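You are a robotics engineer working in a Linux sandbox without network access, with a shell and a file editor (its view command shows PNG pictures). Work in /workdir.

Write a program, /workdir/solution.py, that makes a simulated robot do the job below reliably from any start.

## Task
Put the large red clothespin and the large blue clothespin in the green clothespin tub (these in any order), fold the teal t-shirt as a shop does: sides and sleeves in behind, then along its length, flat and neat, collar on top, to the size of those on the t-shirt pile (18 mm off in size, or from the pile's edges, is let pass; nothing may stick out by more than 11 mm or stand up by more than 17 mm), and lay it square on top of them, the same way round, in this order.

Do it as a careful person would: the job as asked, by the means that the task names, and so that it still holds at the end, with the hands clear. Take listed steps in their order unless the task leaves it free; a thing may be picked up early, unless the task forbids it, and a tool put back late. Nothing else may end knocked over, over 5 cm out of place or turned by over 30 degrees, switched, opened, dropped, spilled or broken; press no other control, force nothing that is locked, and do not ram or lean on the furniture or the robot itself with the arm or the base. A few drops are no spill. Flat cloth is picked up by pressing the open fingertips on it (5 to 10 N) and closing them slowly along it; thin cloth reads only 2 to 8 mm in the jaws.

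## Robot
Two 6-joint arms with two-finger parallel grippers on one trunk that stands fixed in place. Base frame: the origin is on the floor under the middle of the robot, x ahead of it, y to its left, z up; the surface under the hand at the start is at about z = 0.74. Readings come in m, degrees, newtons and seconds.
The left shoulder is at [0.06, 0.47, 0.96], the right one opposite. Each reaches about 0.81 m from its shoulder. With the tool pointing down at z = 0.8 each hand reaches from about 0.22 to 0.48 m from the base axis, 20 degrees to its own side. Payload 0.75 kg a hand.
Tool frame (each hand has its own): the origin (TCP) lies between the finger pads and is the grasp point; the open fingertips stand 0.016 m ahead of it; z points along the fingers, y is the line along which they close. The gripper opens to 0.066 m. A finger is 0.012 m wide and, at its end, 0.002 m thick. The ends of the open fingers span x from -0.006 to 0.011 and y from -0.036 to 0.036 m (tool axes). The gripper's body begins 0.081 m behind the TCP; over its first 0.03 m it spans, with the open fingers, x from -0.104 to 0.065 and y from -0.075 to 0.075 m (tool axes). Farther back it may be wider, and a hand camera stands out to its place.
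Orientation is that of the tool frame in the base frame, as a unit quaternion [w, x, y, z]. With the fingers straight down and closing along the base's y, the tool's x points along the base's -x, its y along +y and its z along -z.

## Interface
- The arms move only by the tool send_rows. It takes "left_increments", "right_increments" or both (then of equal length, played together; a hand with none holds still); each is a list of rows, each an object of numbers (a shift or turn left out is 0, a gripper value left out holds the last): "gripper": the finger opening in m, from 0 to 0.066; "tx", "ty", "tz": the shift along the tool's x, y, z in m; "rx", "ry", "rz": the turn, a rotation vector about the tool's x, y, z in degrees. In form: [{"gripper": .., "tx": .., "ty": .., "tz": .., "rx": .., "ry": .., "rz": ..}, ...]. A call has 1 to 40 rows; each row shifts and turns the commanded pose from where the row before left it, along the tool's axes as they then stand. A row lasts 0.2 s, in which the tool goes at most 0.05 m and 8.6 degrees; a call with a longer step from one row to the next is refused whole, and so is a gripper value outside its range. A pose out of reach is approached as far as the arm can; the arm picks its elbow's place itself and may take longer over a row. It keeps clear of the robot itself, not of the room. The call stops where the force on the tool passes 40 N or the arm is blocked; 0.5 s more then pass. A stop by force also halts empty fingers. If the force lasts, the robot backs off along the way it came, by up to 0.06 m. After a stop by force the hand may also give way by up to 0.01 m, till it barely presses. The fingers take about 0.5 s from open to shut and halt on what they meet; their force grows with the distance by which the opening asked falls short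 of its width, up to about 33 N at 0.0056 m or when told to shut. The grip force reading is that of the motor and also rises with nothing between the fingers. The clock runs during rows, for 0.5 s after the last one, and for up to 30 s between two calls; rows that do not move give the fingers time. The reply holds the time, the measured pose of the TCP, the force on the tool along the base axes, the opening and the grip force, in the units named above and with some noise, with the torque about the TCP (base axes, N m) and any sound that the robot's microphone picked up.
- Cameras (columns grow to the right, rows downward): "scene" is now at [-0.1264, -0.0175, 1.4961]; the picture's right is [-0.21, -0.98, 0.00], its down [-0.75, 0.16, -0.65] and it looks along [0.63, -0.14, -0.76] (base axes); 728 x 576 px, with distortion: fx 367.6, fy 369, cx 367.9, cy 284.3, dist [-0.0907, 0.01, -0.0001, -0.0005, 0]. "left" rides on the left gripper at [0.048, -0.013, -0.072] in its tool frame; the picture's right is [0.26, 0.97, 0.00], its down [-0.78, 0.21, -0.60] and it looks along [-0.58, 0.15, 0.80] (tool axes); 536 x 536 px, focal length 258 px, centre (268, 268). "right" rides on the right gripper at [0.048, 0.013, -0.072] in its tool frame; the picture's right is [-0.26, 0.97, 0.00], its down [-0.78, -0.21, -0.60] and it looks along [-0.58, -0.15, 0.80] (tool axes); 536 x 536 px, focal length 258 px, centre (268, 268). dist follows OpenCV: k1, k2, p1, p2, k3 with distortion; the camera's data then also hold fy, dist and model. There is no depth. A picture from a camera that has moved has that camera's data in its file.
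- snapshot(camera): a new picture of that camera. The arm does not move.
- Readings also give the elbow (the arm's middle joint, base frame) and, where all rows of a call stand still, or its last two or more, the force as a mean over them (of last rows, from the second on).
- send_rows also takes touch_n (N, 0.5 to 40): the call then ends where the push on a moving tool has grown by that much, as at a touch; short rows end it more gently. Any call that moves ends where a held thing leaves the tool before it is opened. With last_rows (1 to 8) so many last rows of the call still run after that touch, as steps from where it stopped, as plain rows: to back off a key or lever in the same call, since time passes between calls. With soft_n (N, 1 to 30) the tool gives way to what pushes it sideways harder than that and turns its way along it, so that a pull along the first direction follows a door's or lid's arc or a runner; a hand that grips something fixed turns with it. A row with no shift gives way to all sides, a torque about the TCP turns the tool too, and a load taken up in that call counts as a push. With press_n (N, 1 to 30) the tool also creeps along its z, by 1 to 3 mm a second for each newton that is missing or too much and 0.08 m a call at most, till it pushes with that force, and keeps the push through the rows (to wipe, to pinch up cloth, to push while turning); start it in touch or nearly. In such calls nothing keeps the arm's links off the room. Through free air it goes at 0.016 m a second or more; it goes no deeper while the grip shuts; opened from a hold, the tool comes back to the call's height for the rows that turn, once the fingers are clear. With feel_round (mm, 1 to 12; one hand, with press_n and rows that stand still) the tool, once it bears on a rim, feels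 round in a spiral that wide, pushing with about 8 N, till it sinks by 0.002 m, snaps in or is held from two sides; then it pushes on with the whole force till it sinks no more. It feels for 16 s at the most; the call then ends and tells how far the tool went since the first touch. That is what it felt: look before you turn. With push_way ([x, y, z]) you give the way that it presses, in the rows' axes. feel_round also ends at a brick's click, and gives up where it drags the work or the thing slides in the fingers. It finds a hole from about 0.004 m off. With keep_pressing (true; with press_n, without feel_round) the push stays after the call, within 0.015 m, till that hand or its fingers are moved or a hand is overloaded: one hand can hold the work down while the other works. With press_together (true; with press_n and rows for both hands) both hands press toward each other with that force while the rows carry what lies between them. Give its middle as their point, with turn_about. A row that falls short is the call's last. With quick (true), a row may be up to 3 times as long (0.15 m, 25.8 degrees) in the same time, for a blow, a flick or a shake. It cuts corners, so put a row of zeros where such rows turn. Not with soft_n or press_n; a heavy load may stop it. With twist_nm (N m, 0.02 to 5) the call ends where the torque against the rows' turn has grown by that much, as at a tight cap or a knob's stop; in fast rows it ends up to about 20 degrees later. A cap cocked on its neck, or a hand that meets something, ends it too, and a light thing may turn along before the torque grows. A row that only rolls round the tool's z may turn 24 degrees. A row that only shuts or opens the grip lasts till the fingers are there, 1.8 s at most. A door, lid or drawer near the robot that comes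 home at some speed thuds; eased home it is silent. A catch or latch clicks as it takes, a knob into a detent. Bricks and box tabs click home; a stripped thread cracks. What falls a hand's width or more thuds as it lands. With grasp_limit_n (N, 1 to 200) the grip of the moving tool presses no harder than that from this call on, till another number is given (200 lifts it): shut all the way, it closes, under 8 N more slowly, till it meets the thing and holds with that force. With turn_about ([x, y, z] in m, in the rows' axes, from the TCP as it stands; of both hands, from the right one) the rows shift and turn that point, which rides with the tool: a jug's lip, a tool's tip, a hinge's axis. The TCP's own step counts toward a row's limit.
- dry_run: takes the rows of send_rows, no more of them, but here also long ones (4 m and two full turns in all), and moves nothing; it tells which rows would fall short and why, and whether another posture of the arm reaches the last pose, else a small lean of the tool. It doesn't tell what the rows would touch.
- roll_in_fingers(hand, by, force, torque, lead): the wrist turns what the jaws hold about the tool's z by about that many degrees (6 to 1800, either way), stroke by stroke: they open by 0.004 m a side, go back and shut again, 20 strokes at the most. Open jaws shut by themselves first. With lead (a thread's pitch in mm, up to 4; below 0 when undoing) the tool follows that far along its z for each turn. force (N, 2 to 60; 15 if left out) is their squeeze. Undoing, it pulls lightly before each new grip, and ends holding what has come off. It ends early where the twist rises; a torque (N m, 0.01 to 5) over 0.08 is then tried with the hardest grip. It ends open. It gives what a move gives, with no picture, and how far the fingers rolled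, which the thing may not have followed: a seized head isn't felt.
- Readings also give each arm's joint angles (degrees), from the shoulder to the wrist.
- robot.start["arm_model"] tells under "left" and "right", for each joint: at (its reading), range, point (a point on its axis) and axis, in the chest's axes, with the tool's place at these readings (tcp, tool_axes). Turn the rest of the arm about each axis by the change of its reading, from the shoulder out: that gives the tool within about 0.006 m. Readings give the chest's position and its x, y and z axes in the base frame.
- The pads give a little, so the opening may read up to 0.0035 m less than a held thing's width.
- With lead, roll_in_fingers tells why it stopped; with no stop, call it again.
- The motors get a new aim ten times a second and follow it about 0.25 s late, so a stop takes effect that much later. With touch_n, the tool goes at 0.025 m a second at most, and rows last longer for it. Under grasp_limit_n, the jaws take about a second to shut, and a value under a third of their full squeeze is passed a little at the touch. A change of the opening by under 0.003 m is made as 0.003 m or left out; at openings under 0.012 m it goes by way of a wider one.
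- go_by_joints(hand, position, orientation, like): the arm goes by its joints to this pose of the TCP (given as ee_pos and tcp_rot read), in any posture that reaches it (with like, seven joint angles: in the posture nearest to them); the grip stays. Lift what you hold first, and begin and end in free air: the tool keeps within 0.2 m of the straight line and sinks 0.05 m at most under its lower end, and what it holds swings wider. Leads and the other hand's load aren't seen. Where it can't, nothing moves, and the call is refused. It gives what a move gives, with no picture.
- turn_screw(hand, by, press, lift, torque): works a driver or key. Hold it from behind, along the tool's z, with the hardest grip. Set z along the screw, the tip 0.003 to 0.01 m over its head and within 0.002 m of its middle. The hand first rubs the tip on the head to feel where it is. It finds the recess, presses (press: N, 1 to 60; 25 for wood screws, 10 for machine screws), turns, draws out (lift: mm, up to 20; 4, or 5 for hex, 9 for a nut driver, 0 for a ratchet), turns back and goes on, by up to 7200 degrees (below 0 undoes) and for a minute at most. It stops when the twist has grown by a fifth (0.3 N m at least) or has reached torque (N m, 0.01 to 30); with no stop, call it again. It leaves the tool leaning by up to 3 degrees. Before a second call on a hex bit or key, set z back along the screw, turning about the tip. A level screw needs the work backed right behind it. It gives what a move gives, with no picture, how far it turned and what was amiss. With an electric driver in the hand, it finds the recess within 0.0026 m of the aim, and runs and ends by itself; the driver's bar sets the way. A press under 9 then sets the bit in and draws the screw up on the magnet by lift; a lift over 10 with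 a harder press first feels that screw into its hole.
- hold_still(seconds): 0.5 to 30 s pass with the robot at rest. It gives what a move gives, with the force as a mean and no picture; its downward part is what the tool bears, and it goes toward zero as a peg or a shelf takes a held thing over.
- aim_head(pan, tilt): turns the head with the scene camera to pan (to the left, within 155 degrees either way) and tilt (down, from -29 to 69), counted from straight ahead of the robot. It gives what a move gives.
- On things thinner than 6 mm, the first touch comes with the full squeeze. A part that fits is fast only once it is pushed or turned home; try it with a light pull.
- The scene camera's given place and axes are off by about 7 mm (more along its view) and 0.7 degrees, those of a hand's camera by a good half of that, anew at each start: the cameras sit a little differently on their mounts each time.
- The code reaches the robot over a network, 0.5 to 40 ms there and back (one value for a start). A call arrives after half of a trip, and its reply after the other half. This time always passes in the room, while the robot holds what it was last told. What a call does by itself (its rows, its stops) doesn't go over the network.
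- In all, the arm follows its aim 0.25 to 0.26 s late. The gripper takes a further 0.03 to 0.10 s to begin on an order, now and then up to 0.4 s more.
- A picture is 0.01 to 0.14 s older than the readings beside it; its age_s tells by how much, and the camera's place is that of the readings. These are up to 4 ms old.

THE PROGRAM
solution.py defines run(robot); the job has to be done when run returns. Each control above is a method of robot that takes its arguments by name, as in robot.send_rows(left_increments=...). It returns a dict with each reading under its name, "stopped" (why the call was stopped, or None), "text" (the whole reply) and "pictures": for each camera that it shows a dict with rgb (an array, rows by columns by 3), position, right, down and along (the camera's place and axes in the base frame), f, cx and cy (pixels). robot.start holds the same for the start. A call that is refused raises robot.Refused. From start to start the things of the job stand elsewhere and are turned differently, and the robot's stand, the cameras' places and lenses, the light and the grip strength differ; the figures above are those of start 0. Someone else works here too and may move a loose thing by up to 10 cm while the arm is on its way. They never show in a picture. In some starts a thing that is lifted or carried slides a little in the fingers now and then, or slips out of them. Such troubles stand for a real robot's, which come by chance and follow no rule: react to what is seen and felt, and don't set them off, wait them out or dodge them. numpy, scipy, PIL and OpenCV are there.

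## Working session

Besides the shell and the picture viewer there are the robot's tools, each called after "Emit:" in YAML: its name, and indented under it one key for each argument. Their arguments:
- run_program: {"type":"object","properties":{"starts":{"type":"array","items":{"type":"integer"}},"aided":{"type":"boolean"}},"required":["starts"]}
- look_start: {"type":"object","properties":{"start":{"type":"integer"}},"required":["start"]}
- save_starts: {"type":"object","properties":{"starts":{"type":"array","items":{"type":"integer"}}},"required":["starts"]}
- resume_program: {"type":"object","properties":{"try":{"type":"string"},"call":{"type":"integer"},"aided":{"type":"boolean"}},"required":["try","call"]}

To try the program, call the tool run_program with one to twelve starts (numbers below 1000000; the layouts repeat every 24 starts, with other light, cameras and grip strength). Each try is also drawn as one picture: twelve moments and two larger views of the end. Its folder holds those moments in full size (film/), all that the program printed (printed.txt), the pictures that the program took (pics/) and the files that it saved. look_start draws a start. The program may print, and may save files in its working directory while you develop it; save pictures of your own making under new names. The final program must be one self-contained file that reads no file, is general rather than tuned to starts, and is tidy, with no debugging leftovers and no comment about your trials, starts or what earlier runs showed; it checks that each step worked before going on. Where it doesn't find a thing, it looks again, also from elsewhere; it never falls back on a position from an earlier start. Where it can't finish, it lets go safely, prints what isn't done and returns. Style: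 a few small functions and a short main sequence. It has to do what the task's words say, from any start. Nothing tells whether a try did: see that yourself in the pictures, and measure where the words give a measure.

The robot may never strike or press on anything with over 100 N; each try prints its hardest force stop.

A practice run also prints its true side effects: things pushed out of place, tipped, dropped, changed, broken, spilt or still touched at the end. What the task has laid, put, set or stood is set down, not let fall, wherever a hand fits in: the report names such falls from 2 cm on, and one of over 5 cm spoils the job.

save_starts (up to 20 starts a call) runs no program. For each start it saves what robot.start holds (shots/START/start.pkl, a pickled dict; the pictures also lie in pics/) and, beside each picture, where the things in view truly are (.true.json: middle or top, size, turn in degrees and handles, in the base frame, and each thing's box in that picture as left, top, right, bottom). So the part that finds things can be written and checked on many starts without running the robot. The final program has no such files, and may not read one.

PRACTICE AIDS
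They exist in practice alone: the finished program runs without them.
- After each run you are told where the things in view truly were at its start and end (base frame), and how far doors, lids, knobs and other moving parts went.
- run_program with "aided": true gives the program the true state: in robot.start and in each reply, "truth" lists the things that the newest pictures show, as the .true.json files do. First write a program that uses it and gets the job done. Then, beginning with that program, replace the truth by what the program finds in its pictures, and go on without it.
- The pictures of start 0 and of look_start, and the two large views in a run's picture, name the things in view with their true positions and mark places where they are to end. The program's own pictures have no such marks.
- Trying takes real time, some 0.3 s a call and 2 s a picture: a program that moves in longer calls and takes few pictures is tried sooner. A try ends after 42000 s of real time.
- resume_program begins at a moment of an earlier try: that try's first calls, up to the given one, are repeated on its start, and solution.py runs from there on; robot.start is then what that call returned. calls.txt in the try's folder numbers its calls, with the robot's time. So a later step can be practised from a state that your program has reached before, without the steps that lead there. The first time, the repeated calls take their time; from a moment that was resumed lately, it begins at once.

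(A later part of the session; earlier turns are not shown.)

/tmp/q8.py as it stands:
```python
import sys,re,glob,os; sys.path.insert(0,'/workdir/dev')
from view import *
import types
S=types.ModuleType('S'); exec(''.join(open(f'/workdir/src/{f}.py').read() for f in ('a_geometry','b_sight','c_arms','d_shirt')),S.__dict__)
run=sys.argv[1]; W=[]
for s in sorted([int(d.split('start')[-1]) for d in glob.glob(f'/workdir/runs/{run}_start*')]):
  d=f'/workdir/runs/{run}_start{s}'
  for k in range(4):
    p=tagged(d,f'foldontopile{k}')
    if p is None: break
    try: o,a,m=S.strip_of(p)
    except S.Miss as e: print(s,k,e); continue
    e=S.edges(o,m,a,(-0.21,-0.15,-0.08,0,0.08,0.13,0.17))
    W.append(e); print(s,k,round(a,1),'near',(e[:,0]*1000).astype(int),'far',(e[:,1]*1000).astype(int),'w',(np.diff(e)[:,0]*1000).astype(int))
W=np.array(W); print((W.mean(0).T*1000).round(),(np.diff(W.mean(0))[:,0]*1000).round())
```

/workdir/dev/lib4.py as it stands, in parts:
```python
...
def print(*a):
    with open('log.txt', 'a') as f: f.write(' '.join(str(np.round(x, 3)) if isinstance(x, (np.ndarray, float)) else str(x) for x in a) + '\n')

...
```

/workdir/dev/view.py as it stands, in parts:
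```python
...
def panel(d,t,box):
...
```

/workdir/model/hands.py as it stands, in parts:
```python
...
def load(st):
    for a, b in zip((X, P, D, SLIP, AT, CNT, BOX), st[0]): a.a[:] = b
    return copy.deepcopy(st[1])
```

```bash
cd /workdir && grep -n -B7 "joint 2 at its end" runs/028_start6/log.txt | grep -v PILE | cut -c1-220; grep -c "out of reach" runs/028_start*/log.txt runs/027_start*/log.txt; python3 - <<'E'
import pickle
s=pickle.load(open('/workdir/shots/6/start.pkl','rb'))
print([ (j['at'],j['range']) for j in s['arm_model']['left']['joints']] if 'joints' in s['arm_model']['left'] else s['arm_model']['left'])
E
```

```text
126-#71 t=125.1 r=1072 r [0.287 0.149 0.791] [70  8 21] err=[2 2 5] F=[-0.4, 1.2, 3.3] w=0.0407
127-#72 snap left laybysideL0 
128-<< offset [0.015, 0.003, -0.0]
129-#73 snap right laybysideR0 
130-<< offset [-0.005, 0.003, -0.0]
131-#74 t=126.5 r=1090 l [0.672 0.146 0.78 ] [-28  26 -14] err=[  1 -12  33] F=[6.7, -3.7, -1.0] w=0.0407
132-#74 t=126.5 r=1090 r [0.287 0.151 0.763] [70  9 21] err=[ 7  2 20] F=[4.5, 13.2, 0.0] w=0.0407
133:   !! left hand out of reach, approached as far as the arm can: row 3 (row 3: joint 2 at its end (1 is at the shoulder); short by 0.01 m and 0.0 degrees) | stopped in row 4 (left hand): the force on the tool passed i
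--
146-#78 t=135.4 r=1134 r [0.286 0.144 0.791] [69  8 21] err=[ 1 -6  5] F=[-3.1, -9.8, 2.4] w=0.0407
147-#79 snap left laybysideL1 
148-<< offset [0.016, -0.0, -0.0]
149-#80 snap right laybysideR1 
150-<< offset [-0.004, 0.002, -0.0]
151-#81 t=137.2 r=1156 l [0.675 0.15  0.766] [-28  27 -15] err=[ 5 -6 30] F=[-12.4, 6.1, 9.3] w=0.0137
152-#81 t=137.2 r=1156 r [0.285 0.161 0.762] [70  9 23] err=[ 4  5 19] F=[-3.5, -13.3, 11.3] w=0.0129
153:   !! left hand out of reach, approached as far as the arm can: row 6 (row 6: joint 2 at its end (1 is at the shoulder); short by 0.003 m and 0.0 degrees)
154-#82 t=138.6 r=1184 l [0.675 0.151 0.765] [-28  27 -14] err=[ 5 -5 28] F=[-14.8, 7.5, 13.2] w=0.0034
155-#82 t=138.6 r=1184 r [0.286 0.165 0.762] [70  9 24] err=[ 5 10 19] F=[-1.5, -6.6, 19.6] w=0.0038
156:   !! left hand out of reach, approached as far as the arm can: row 2 (row 2: joint 2 at its end (1 is at the shoulder); short by 0.02 m and 2.0 degrees)
--
500-#249 t=535.7 r=6971 r [ 0.526 -0.257  0.781] [24 -1  0] err=[-2 -3 -2] F=[0.5, -0.5, 2.9] w=0.041
501-#250 snap left turnoverL1 
502-<< offset [0.014, -0.008, -0.0]
503-#251 snap right turnoverR1 
504-<< offset [0.002, -0.006, -0.0]
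505-#252 t=537.0 r=6984 l [0.632 0.064 0.787] [-35  26 -19] err=[ 0  4 24] F=[6.6, -4.9, 0.8] w=0.0414
506-#252 t=537.0 r=6984 r [ 0.526 -0.257  0.758] [25 -1 -1] err=[-5  1 13] F=[2.2, 0.7, -1.1] w=0.041
507:   !! left hand out of reach, approached as far as the arm can: row 2 (row 2: joint 2 at its end (1 is at the shoulder); short by 0.014 m and 0.0 degrees) | stopped in row 3 (left hand): the force on the tool passed 
runs/028_start0/log.txt:0
runs/028_start1/log.txt:0
runs/028_start10/log.txt:0
runs/028_start15/log.txt:0
runs/028_start16/log.txt:0
runs/028_start17/log.txt:0
runs/028_start23/log.txt:0
runs/028_start3/log.txt:2
runs/028_start4/log.txt:0
runs/028_start5/log.txt:0
runs/028_start6/log.txt:7
runs/028_start7/log.txt:0
runs/027_start11/log.txt:0
runs/027_start12/log.txt:0
runs/027_start13/log.txt:0
runs/027_start14/log.txt:0
runs/027_start18/log.txt:0
runs/027_start19/log.txt:0
runs/027_start2/log.txt:0
runs/027_start20/log.txt:10
runs/027_start21/log.txt:0
runs/027_start22/log.txt:0
runs/027_start8/log.txt:0
runs/027_start9/log.txt:0
{'at': [50.22, 7.91, 0.0, 79.7, 0.01, 93.69, 50.05], 'range': [[-175.0, 175.0], [-104.0, 70.0], [0.0, 0.0], [2.0, 178.0], [-175.0, 175.0], [-105.0, 126.0], [-175.0, 175.0]], 'point': [[0.06, 0.47, -0.048], [0.06, 0.47, 0.0], [0.06, 0.47, 0.0], [0.1242, 0.3929, 0.2889], [0.252, 0.2394, 0.2973], [0.3159, 0.1626, 0.3014], [0.3144, 0.1644, 0.1967]], 'axis': [[0.0, 0.0, -1.0], [0.7685, 0.6398, 0.0], [0.0, 0.0, 0.0], [0.7685, 0.6398, 0.0], [-0.6393, 0.7679, -0.0416], [0.7685, 0.6398, -0.0003], [0.0148, -0.0174, 0.9997]], 'slides': [False, False, False, False, False, False, False], 'tcp': [0.3131, 0.166, 0.1017], 'tool_axes': [[-0.9999, 0.0022, 0.014], [0.0024, 0.9998, 0.0173], [-0.014, 0.0174, -0.9998]]}
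```

```bash
cd /workdir && python3 /tmp/q8.py 028; COLS=5 python3 dev/view.py 028 0,1,3,4,5,6,10,17,23,16 foldontopile0,foldontopile1 0.25 0.65 -0.15 0.42 0.0015 0.748; grep -h "edges fold_sides" runs/028_start6/log.txt; grep -h -E "table_edges|fold_sides" runs/028_start6/log.txt | cut -c1-200
```

```text
0 0 -78.1 near [-100  -96  -95  -95  -96  -95  -94] far [104  99  99 100  99 100  99] w [205 196 194 196 195 196 193]
0 1 -76.9 near [-110 -107  -97  -95  -93  -92  -83] far [112 103 101  96  91  87  87] w [222 211 198 192 185 180 170]
1 0 -78.0 near [-96 -96 -96 -97 -96 -95 -93] far [104 101 101 101 101 101 101] w [201 198 198 199 198 197 195]
1 1 -79.0 near [-89 -90 -93 -94 -89 -82 -70] far [101  98  99  98  97  98  99] w [190 188 192 193 187 181 169]
3 0 -78.6 near [-91 -94 -96 -94 -93 -93 -92] far [102 100 100  99  99  98 101] w [193 195 197 194 192 192 193]
4 0 -79.6 near [-96 -96 -95 -94 -92 -92 -90] far [104 100 100  98  97  98 101] w [201 196 196 193 190 190 191]
4 1 -80.2 near [-99 -96 -91 -96 -95 -92 -87] far [101  97  99 100 101  99 104] w [200 193 191 196 197 191 192]
5 0 -79.2 near [-112  -97  -93  -93  -92  -92  -92] far [105 102  99  95  99 102 105] w [218 200 193 189 192 194 197]
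5 1 -81.8 near [ -91  -96  -99 -100  -95  -88  -75] far [108 103 103 103 102 104 108] w [199 200 202 203 198 192 184]
6 0 -74.7 near [ -95  -94 -100  -95  -91  -89  -87] far [114 108 101  99 100  99 102] w [210 202 201 194 192 188 189]
7 0 -79.2 near [-97 -96 -95 -96 -95 -92 -89] far [105 101 101 100 101 101 103] w [203 197 197 196 196 194 193]
10 0 -80.8 near [-95 -95 -96 -96 -95 -93 -92] far [104 101 100 100 101 100 101] w [199 197 197 196 196 194 194]
10 1 -80.9 near [-94 -95 -96 -97 -95 -92 -89] far [104 102 101 100 102 102 103] w [198 197 197 197 197 194 192]
16 0 -78.8 near [-87 -91 -94 -96 -93 -92 -90] far [ 98  98  97 100  97  99 100] w [186 189 191 196 191 191 191]
17 0 -77.2 near [-89 -93 -95 -95 -91 -86 -87] far [104 100  99  99  98  97 100] w [194 194 194 195 189 184 187]
17 1 -80.0 near [-92 -92 -93 -93 -91 -89 -85] far [106 100  98  97  98  99 103] w [199 193 191 191 190 189 189]
23 0 -80.2 near [-97 -96 -95 -97 -96 -95 -92] far [100  99 100 101  99 100 102] w [197 195 195 198 196 195 194]
23 1 -81.7 near [-81 -85 -91 -93 -94 -92 -87] far [ 93  92  95  98 101 104 108] w [174 178 186 192 196 197 195]
[[-96. -95. -96. -96. -94. -92. -88.]
 [104. 101. 100. 100. 100. 100. 102.]] [200. 196. 195. 196. 194. 192. 190.]
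   edges fold_sides [[-70, 87], [-60, 95]]
   edges fold_sides [[-54, 116], [-42, 125]]
   edges fold_sides [[-32, 148], [-22, 156]]
   edges fold_sides [[-21, 177], [-9, 184]]
<< table_edges [0.25, 0.508]
>> fold_sides ['S', 'pic']
   edges fold_sides [[-70, 87], [-60, 95]]
   edges fold_sides [[-54, 116], [-42, 125]]
   edges fold_sides [[-32, 148], [-22, 156]]
   edges fold_sides [[-21, 177], [-9, 184]]
```

View /tmp/m.png

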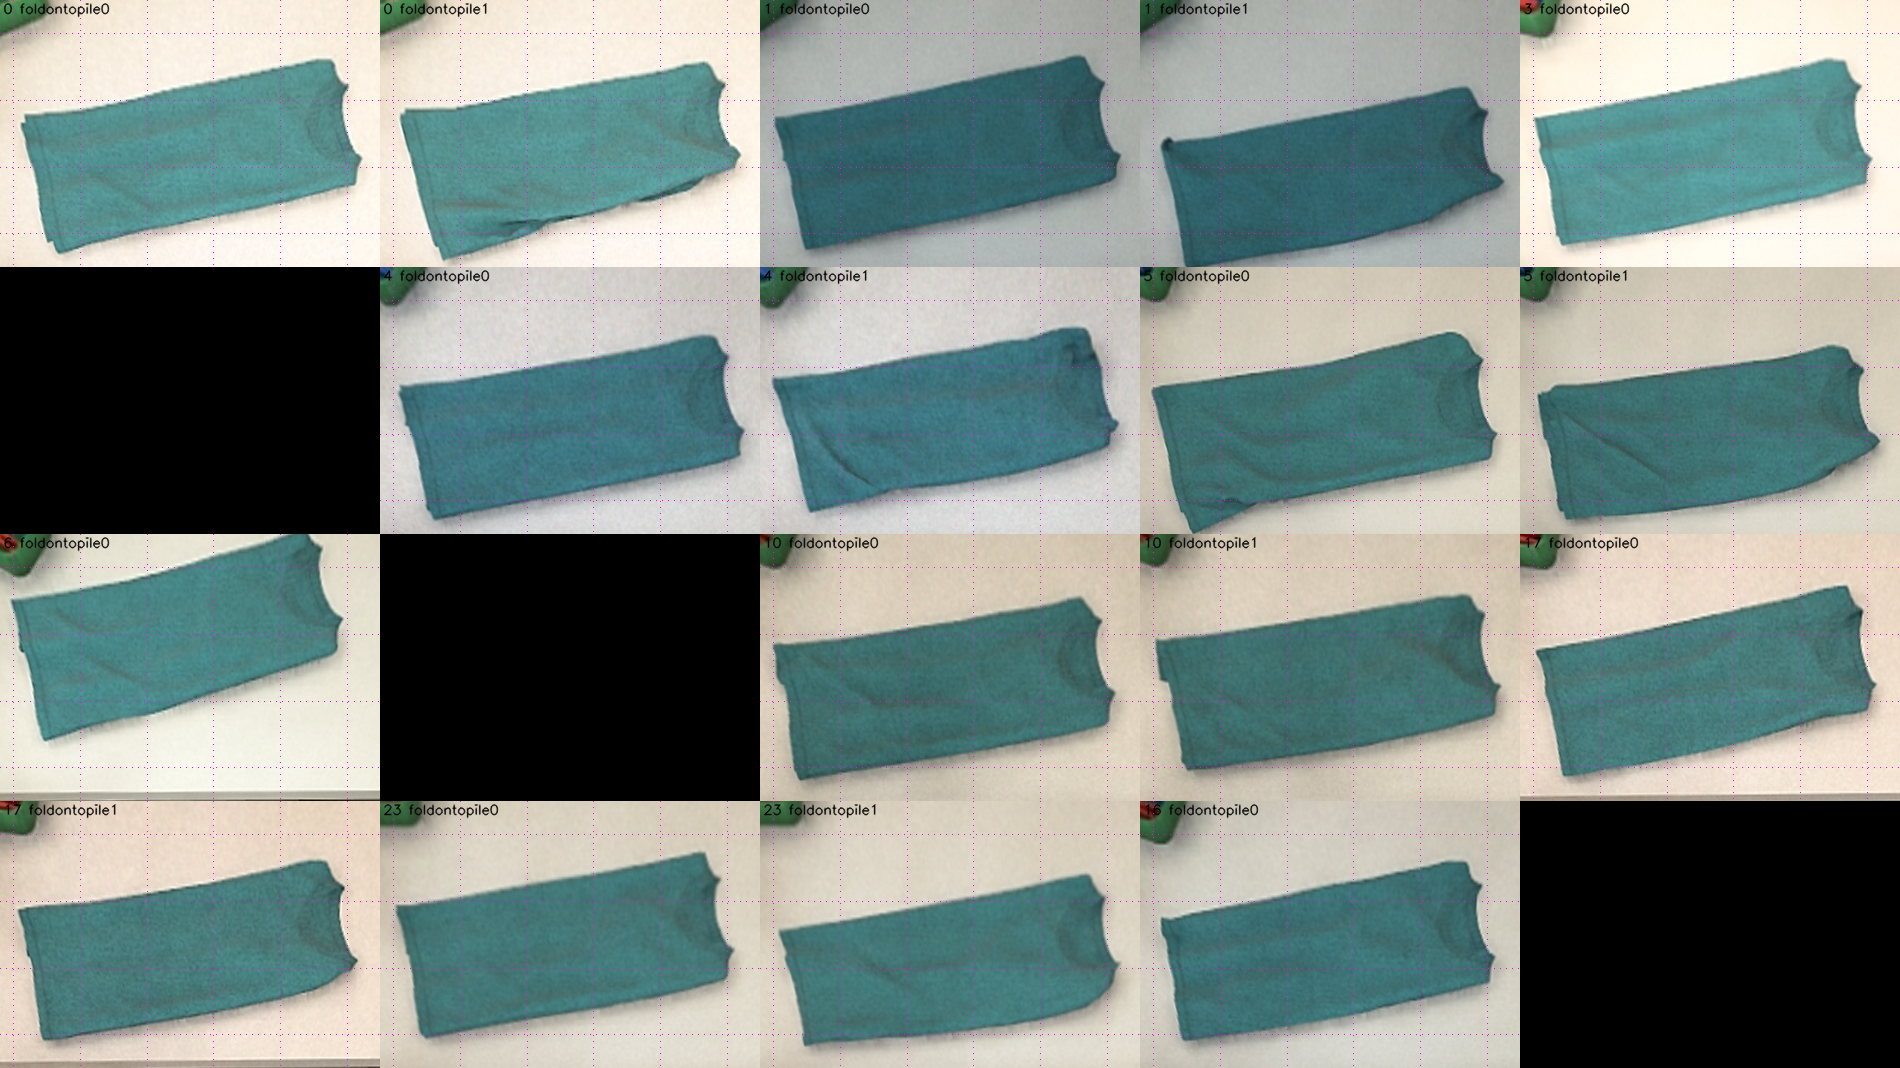

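```bash
cd /workdir && grep -n -A32 ">> fold_sides" runs/028_start6/log.txt | grep -v PILE | cut -c1-170 | head -50; grep -h "edges fold_sides" runs/028_start*/log.txt | awk '{print $3,$4,$5,$6}' | tr '\n' ';'
```

```text
172:>> fold_sides ['S', 'pic']
173-<< hem_angle [-84, 0.003]
174-<< fold_lines [[0.406, 0.194, 0.0], -85.704, [0.44, -0.28, 0.0]]
175->> pinch ['pic', {'left': [0.497, 0.188, 0.0], 'right': [0.528, -0.243, 0.0]}, {'left': -85.704, 'right': 94.296}, 0.003]
176-#89 t=157.2 r=1449 l [0.49  0.194 0.763] [-85  -2   1] err=[ -7   8 -20] F=[-2.6, 2.1, 3.0] w=0.041
177-#89 t=157.2 r=1449 r [ 0.519 -0.252  0.768] [94 -2 -3] err=[ -9 -11 -15] F=[-1.7, -0.2, 2.9] w=0.0407
178-#90 snap left takefarfoldL0 
179-<< offset [-0.0, 0.001, -0.0]
180-#91 snap right takefarfoldR0 
181-<< offset [0.001, -0.005, -0.0]
182-#92 t=159.2 r=1495 l [0.504 0.187 0.758] [-85   0   0] err=[ 2  4 -3] F=[-4.5, 4.1, 18.6] w=0.0038
183-#92 t=159.2 r=1495 r [ 0.533 -0.245  0.758] [95  0 -2] err=[-1 -6  1] F=[3.6, 2.1, 17.7] w=0.0049
184-<< pinch {'left': [0.501, 0.185, 0.0], 'right': [0.534, -0.241, 0.0]}
185-#93 t=160.7 r=1530 l [0.459 0.194 0.872] [-86  -2   2] err=[ -3   6 -28] F=[9.7, -5.6, -1.4] w=0.0034
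186-#93 t=160.7 r=1530 r [ 0.489 -0.256  0.872] [95 -3 -4] err=[ -5  -5 -27] F=[10.6, 5.4, -2.3] w=0.003
187-#94 t=169.4 r=1695 l [0.413 0.376 0.782] [-80  -2   1] err=[-60  -5  14] F=[-6.8, 0.9, 3.2] w=0.0034
188-#94 t=169.4 r=1695 r [ 0.489 -0.068  0.772] [101   2   0] err=[-61 -16   4] F=[-10.1, -7.4, 2.6] w=0.0027
189-#95 t=170.5 r=1726 l [0.463 0.381 0.758] [-80  -1   0] err=[-10  -1 -10] F=[-9.5, 0.8, 16.2] w=0.0034
190-#95 t=170.5 r=1726 r [ 0.539 -0.052  0.759] [101  12   9] err=[-11   1  -9] F=[-9.3, -5.4, 14.5] w=0.0027
191-#96 snap scene foldsides0 own=[[0.398, 0.382, 0.742], [0.366, 0.375, 0.742], [0.562, 0.064, 0.744], [0.415, -0.004, 0.745]] neck=[0.484, -0.082, 0.742] open=0.44 top=
192-   edges fold_sides [[-70, 87], [-60, 95]]
193-#97 t=179.1 r=1886 l [0.443 0.38  0.786] [-80  -2   1] err=[-59  -6  18] F=[-7.8, 1.6, 1.5] w=0.0034
194-#97 t=179.1 r=1886 r [ 0.52  -0.062  0.776] [101   8   5] err=[-60 -14   8] F=[-0.4, 0.6, 2.6] w=0.0027
195-#98 t=180.2 r=1918 l [0.492 0.386 0.759] [-80  -2   0] err=[-10   0  -9] F=[-9.4, 0.3, 12.5] w=0.0034
196-#98 t=180.2 r=1918 r [ 0.569 -0.044  0.759] [101  19  15] err=[-10   3  -9] F=[-0.9, 1.2, 12.6] w=0.0027
197-#99 snap scene foldsides1 own=[[0.425, 0.388, 0.742], [0.371, 0.371, 0.742], [0.569, 0.057, 0.743], [0.42, -0.009, 0.746]] neck=[0.519, -0.073, 0.742] open=0.46 top=0
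198-   edges fold_sides [[-54, 116], [-42, 125]]
199-#100 t=188.8 r=2116 l [0.473 0.388 0.785] [-80  -3   1] err=[-59  -4  17] F=[-8.9, -0.1, 2.4] w=0.0034
200-#100 t=188.8 r=2116 r [ 0.549 -0.058  0.775] [101  14  10] err=[-59 -16   7] F=[-2.2, 0.4, 3.6] w=0.0027
201-#101 t=190.1 r=2156 l [0.525 0.393 0.758] [-80  -1   0] err=[ -7   1 -10] F=[-10.0, 0.0, 14.4] w=0.0034
202-#101 t=190.1 r=2156 r [ 0.598 -0.039  0.758] [101  25  19] err=[-10   3 -10] F=[-1.3, -0.1, 11.9] w=0.0027
203-#102 snap scene foldsides2 own=[[0.456, 0.394, 0.742], [0.38, 0.374, 0.742], [0.583, 0.058, 0.741], [0.44, -0.002, 0.749]] neck=[0.55, -0.066, 0.742] open=0.48 top=0.
204-   edges fold_sides [[-32, 148], [-22, 156]]
[[-85, 113], [-83, 114]];[[-82, 113], [-78, 112]];[[-85, 111], [-83, 115]];[[-101, 115], [-100, 114]];[[-120, 83], [-122, 83]];[[-120, 72], [-120, 72]];[[-85, 111], [-85, 108]];[[-77, 121], [-79, 118]];[[-80, 113], [-79, 114]];[[-91, 111], [-87, 114]];[[-92, 103], [-88, 105]];[[-82, 123], [-81, 121]];[[-95, 109], [-90, 108]];[[-92, 100], [-92, 98]];[[-71, 120], [-71, 120]];[[-69, 126], [-70, 126]];[[-79, 123], [-84, 122]];[[-94, 108], [-100, 107]];[[-96, 94], [-101, 94]];[[-83, 113], [-80, 114]];[[-90, 117], [-89, 116]];[[-94, 101], [-92, 100]];[[-77, 114], [-81, 113]];[[-87, 116], [-85, 117]];[[-89, 105], [-87, 105]];[[-70, 118], [-63, 116]];[[-72, 138], [-66, 137]];[[-104, 121], [-107, 118]];[[-109, 93], [-111, 91]];[[-70, 87], [-60, 95]];[[-54, 116], [-42, 125]];[[-32, 148], [-22, 156]];[[-21, 177], [-9, 184]];[[-83, 115], [-82, 117]];
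```

```bash
cd /workdir && cat > /tmp/w.py <<'E'
import sys,re,glob,os; sys.path.insert(0,'/workdir/dev')
from view import *
ims=[]
for s in range(24):
    d=[x for x in (f'/workdir/runs/027_start{s}',f'/workdir/runs/028_start{s}') if os.path.exists(x)][0]
    ims.append(panel(d,'seepile0',[0.1,1.1,-1.2,-0.2,0.0033,0.74]))
cv2.imwrite('/tmp/m.png',np.vstack([np.hstack(ims[k:k+6]) for k in range(0,24,6)]))
E
python3 /tmp/w.py; grep -h -m1 ">> push_pile" runs/027_start*/log.txt runs/028_start*/log.txt; grep -l "leant" runs/*/log.txt
```

```text
>> push_pile [[[0.426, -0.609, 0.0], 6.34], [[0.426, -0.398, 0.0], -6.383], 15, 0.003]
>> push_pile [[[0.399, -0.467, 0.0], 7.667], [[0.41, -0.329, 0.0], -16.285], 15, 0.003]
>> push_pile [[[0.403, -0.354, 0.0], -28.523], [[0.408, -0.22, 0.0], 17], 15, 0.003]
>> push_pile [[[0.448, -0.384, 0.0], 26.565], [[0.408, -0.222, 0.0], 17], 15, 0.003]
>> push_pile [[[0.373, -0.704, 0.0], -25.084], [[0.438, -0.458, 0.0], -4.56], 15, 0.003]
>> push_pile [[[0.491, -0.681, 0.0], 7.97], [[0.456, -0.429, 0.0], 7.934], 15, 0.003]
>> push_pile [[[0.485, -0.673, 0.0], 15.751], [[0.445, -0.422, 0.0], 2.532], 15, 0.003]
>> push_pile [[[0.439, -0.586, 0.0], -26.565], [[0.461, -0.384, 0.0], 14.479], 15, 0.003]
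>> push_pile [[[0.62, -0.512, 0.0], -3.18], [[0.579, -0.357, 0.0], 33.0], 15, 0.003]
>> push_pile [[[0.428, -0.63, 0.0], -1.102], [[0.435, -0.407, 0.0], -2.214], 15, 0.003]
>> push_pile [[[0.475, -0.614, 0.0], -5.856], [[0.46, -0.395, 0.0], 13.62], 15, 0.003]
>> push_pile [[[0.375, -0.662, 0.0], -10.685], [[0.423, -0.419, 0.0], -11.613], 15, 0.003]
>> push_pile [[[0.492, -0.535, 0.0], -1.081], [[0.461, -0.368, 0.0], 22.532], 15, 0.003]
>> push_pile [[[0.503, -0.547, 0.0], 31.43], [[0.442, -0.38, 0.0], 8.669], 15, 0.003]
>> push_pile [[[0.38, -0.461, 0.0], 18.435], [[0.394, -0.327, 0.0], -31.015], 15, 0.003]
>> push_pile [[[0.384, -0.539, 0.0], 6.483], [[0.405, -0.363, 0.0], -20.227], 15, 0.003]
>> push_pile [[[0.446, -0.535, 0.0], 0.0], [[0.438, -0.36, 0.0], 5.086], 15, 0.003]
>> push_pile [[[0.49, -0.497, 0.0], 2.936], [[0.456, -0.344, 0.0], 22.231], 15, 0.003]
>> push_pile [[[0.426, -0.511, 0.0], 12.995], [[0.419, -0.346, 0.0], -8.321], 15, 0.003]
>> push_pile [[[0.423, -0.501, 0.0], 7.815], [[0.421, -0.352, 0.0], -6.078], 15, 0.003]
>> push_pile [[[0.496, -0.489, 0.0], 9.819], [[0.454, -0.347, 0.0], 22.778], 15, 0.003]
>> push_pile [[[0.533, -0.587, 0.0], 22.62], [[0.463, -0.385, 0.0], 15.926], 15, 0.003]
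>> push_pile [[[0.567, -0.585, 0.0], 17.103], [[0.487, -0.401, 0.0], 29.993], 15, 0.003]
runs/019_start0/log.txt
runs/023_start4/log.txt
runs/023_start6/log.txt
runs/028_start7/log.txt
```

View /tmp/m.png

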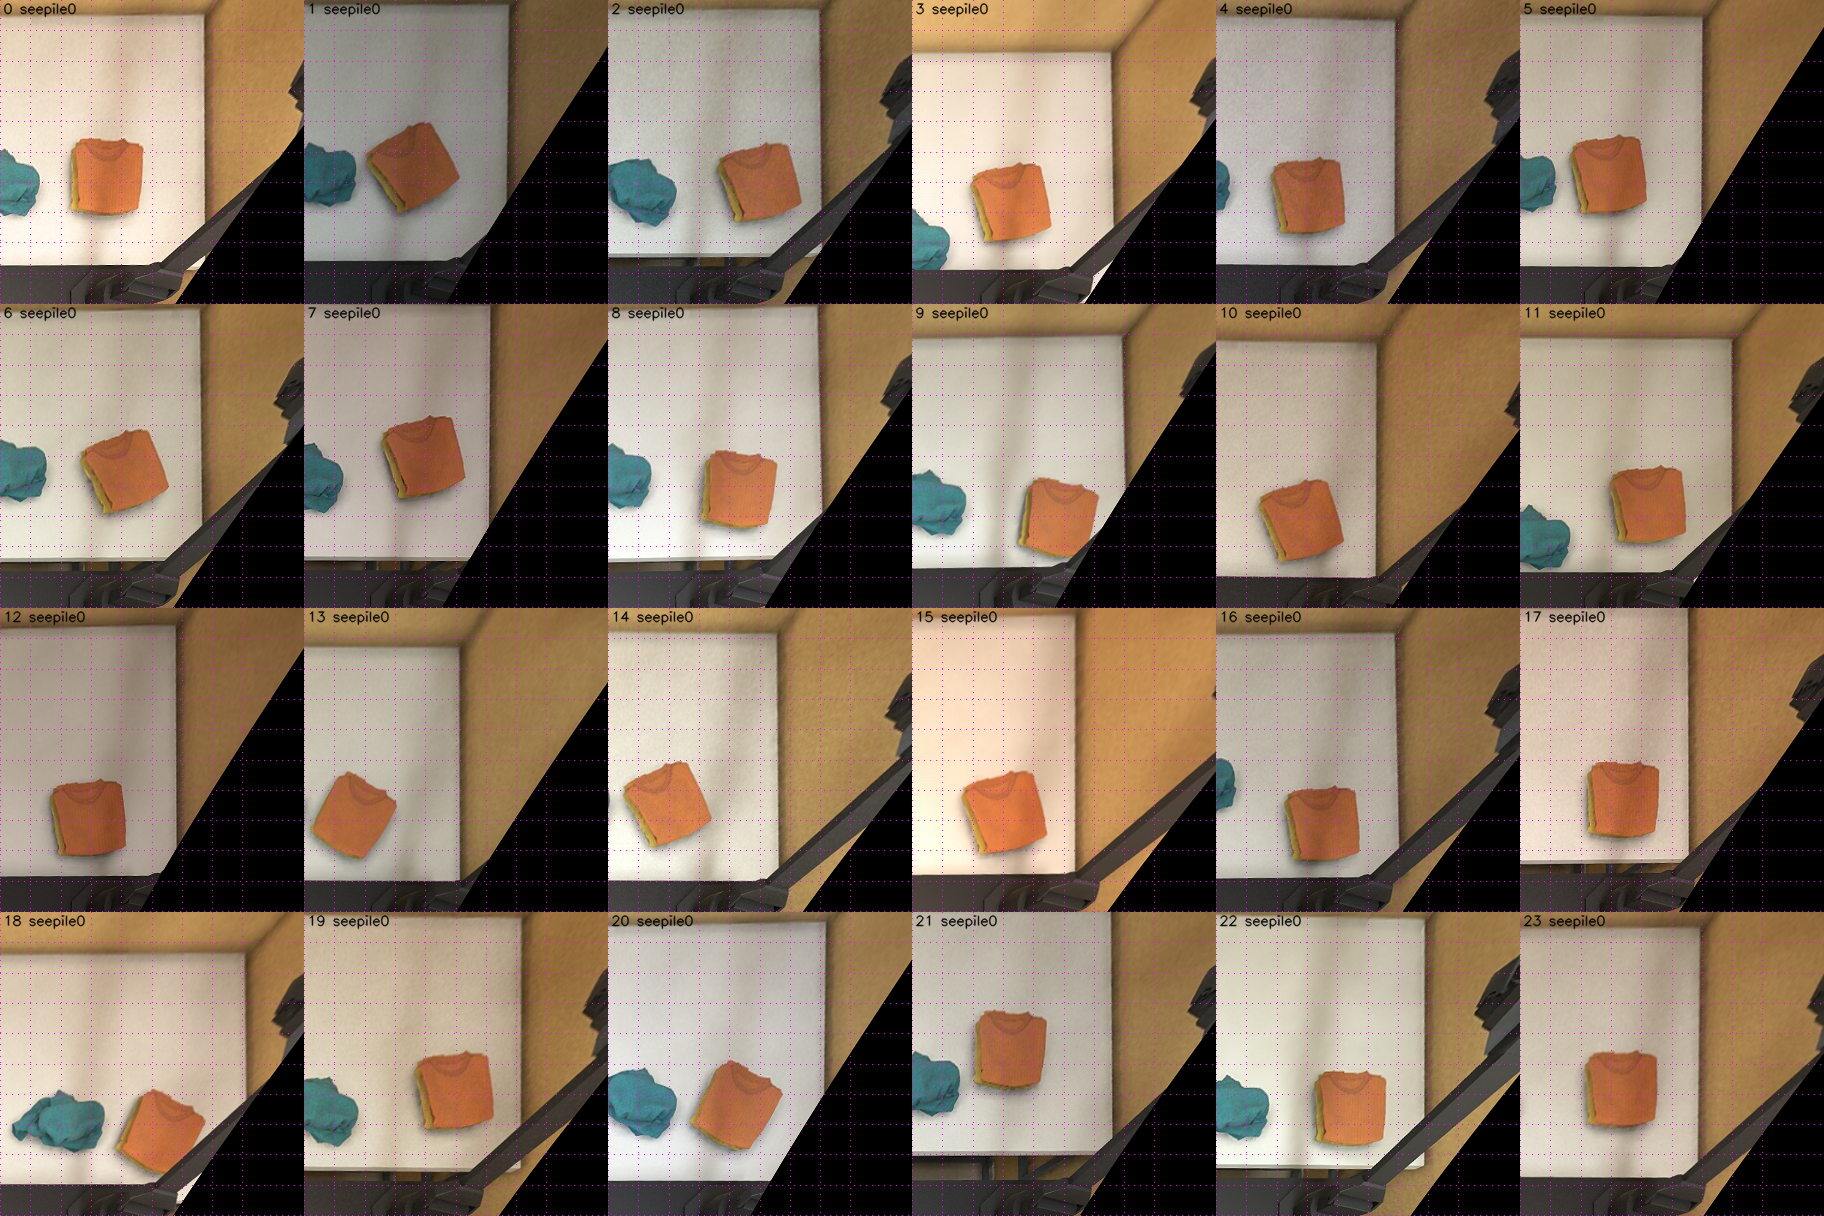

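```bash
cd /workdir && grep -h -B3 "leant" runs/019_start0/log.txt runs/023_start4/log.txt runs/023_start6/log.txt | grep -v PILE | cut -c1-220; ls -d runs/*_start7; grep -h -A2 -m1 ">> push_pile" runs/02[3-6]_start7/log.txt | cut -c1-200
```

```text
#84 snap right Sprer
offset 0 0 0.0
#85 t=172.5 r=1410 r [ 0.311 -0.04   0.872] [-37  22  -8] err=[ 89 -70 118] F=[4.4, 9.1, 0.3] w=0.0659
   !! the left forearm leant on something, up to 5 N | stopped in row 3 (right hand): the force on the tool passed its limit at 50 N (the readings are from 
contact {'right': 0.0}
#86 t=173.6 r=1428 r [ 0.321 -0.03   0.871] [-39  24  -7] err=[ 84 -89 122] F=[5.7, 10.5, 2.1] w=0.0568
   !! the left forearm leant on something, up to 18 N | stopped in row 3 (right hand): the force on the tool passed its limit at 49 N (the readings are from
--
#93 t=182.0 r=1317 r [0.328 0.103 0.761] [19 23  6] err=[ -1 -13 -29] F=[5.1, 15.1, -0.3] w=0.0622
#94 t=184.1 r=1366 r [0.334 0.116 0.758] [19 25  8] err=[ 4  1 12] F=[-3.9, -11.1, 15.4] w=0.0078
#95 t=185.4 r=1401 r [0.328 0.106 0.756] [13 48 10] err=[ 5 -8 -8] F=[2.8, 8.6, 2.5] w=0.0074
   !! the right wrist leant on something, up to 4 N
#96 t=190.7 r=1517 l [0.444 0.145 0.767] [-166  -17   -2] err=[ -8   7 -15] F=[5.5, -2.6, 5.3] w=0.0598
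   !! the right wrist leant on something, up to 6 N
#97 snap left takemiddleL0 
<< offset [-0.007, -0.001, -0.0]
#98 t=192.7 r=1570 l [0.446 0.131 0.765] [-166  -14   -4] err=[ 4 -1 17] F=[1.0, 0.4, 29.1] w=0.0102
   !! the right wrist leant on something, up to 5 N
--
>> lay_on_pile [-76.856, [[0.387, -0.261, 0.0], 22.932]]
#99 t=199.9 r=1773 l [ 0.482 -0.143  1.023] [-77  31 -53] err=[  3   0 -38] F=[-10.7, 14.7, -3.6] w=0.0062
#99 t=199.9 r=1773 r [ 0.539 -0.268  1.056] [113 -17  41] err=[  4   5 -10] F=[-19.6, -2.3, -5.7] w=0.007
   !! the right wrist leant on something, up to 6 N
--
#202 t=393.2 r=3324 l [ 0.281 -0.095  0.952] [-72  19 -41] err=[0 0 0] F=[2.7, -8.6, -3.4] w=0.066
>> push_pile [[[0.409, -0.264, 0.0], 19.359], [[0.526, -0.58, 0.0], 22.62], 22]
#203 t=397.9 r=3327 r [ 0.359 -0.153  0.885] [-57   7 -18] err=[-109  289    6] F=[-11.5, -14.1, 0.0] w=0.0642
   !! right hand out of reach, approached as far as the arm can: row 21 (row 21: the arm would meet the other arm; short by 0.011 m and 7.0 degrees) | the right forearm leant on something, up to 14 N
#204 t=399.3 r=3328 r [ 0.36  -0.152  0.885] [-57   7 -17] err=[-109  290    6] F=[-3.8, -3.7, 4.5] w=0.0642
   !! right hand out of reach, approached as far as the arm can: row 2 (row 2: the arm would meet the other arm; short by 0.016 m and 1.0 degrees) | the right forearm leant on something, up to 14 N
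#205 t=400.2 r=3329 r [ 0.36  -0.152  0.884] [-57   7 -17] err=[-108  291    5] F=[-4.0, -4.4, 4.6] w=0.0642
   !! right hand out of reach, approached as far as the arm can: row 2 (row 2: the arm would meet the other arm; short by 0.017 m and 2.0 degrees) | the right forearm leant on something, up to 5 N
#206 t=402.5 r=3343 r [ 0.379 -0.18   0.791] [-68   9 -20] err=[-90 263 -88] F=[-0.3, -2.1, -0.2] w=0.0642
   !! the right forearm leant on something, up to 12 N | stopped in row 10 (right hand): the force on the tool passed its limit at 49 N (the readings are from after the stop); the commanded pose is now the measured one
runs/014_start7
runs/015_start7
runs/016_start7
runs/017_start7
runs/018_start7
runs/019_start7
runs/020_start7
runs/023_start7
runs/024_start7
runs/025_start7
runs/026_start7
runs/028_start7
>> push_pile [[[0.558, -0.577, 0.0], 16.144], [[0.481, -0.392, 0.0], 28.993], 15]
#102 t=198.7 r=1419 r [ 0.557 -0.509  0.82 ] [119  -9  15] err=[ -3   6 -59] F=[0.3, 0.6, -4.9] w=0.0659
#103 t=199.4 r=1420 r [ 0.556 -0.509  0.86 ] [119  -9  15] err=[ -3   6 -18] F=[-0.1, -0.3, -4.1] w=0.0659
--
>> push_pile [[[0.555, -0.577, 0.0], 16.39], [[0.479, -0.39, 0.0], 27.99], 15]
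#106 t=201.4 r=1293 r [ 0.548 -0.508  0.819] [118  -9  15] err=[ -7   8 -60] F=[-0.6, 0.4, -5.0] w=0.0656
#107 t=202.1 r=1293 r [ 0.55  -0.509  0.858] [118  -9  15] err=[ -5   7 -20] F=[0.5, 0.5, -4.2] w=0.0656
```

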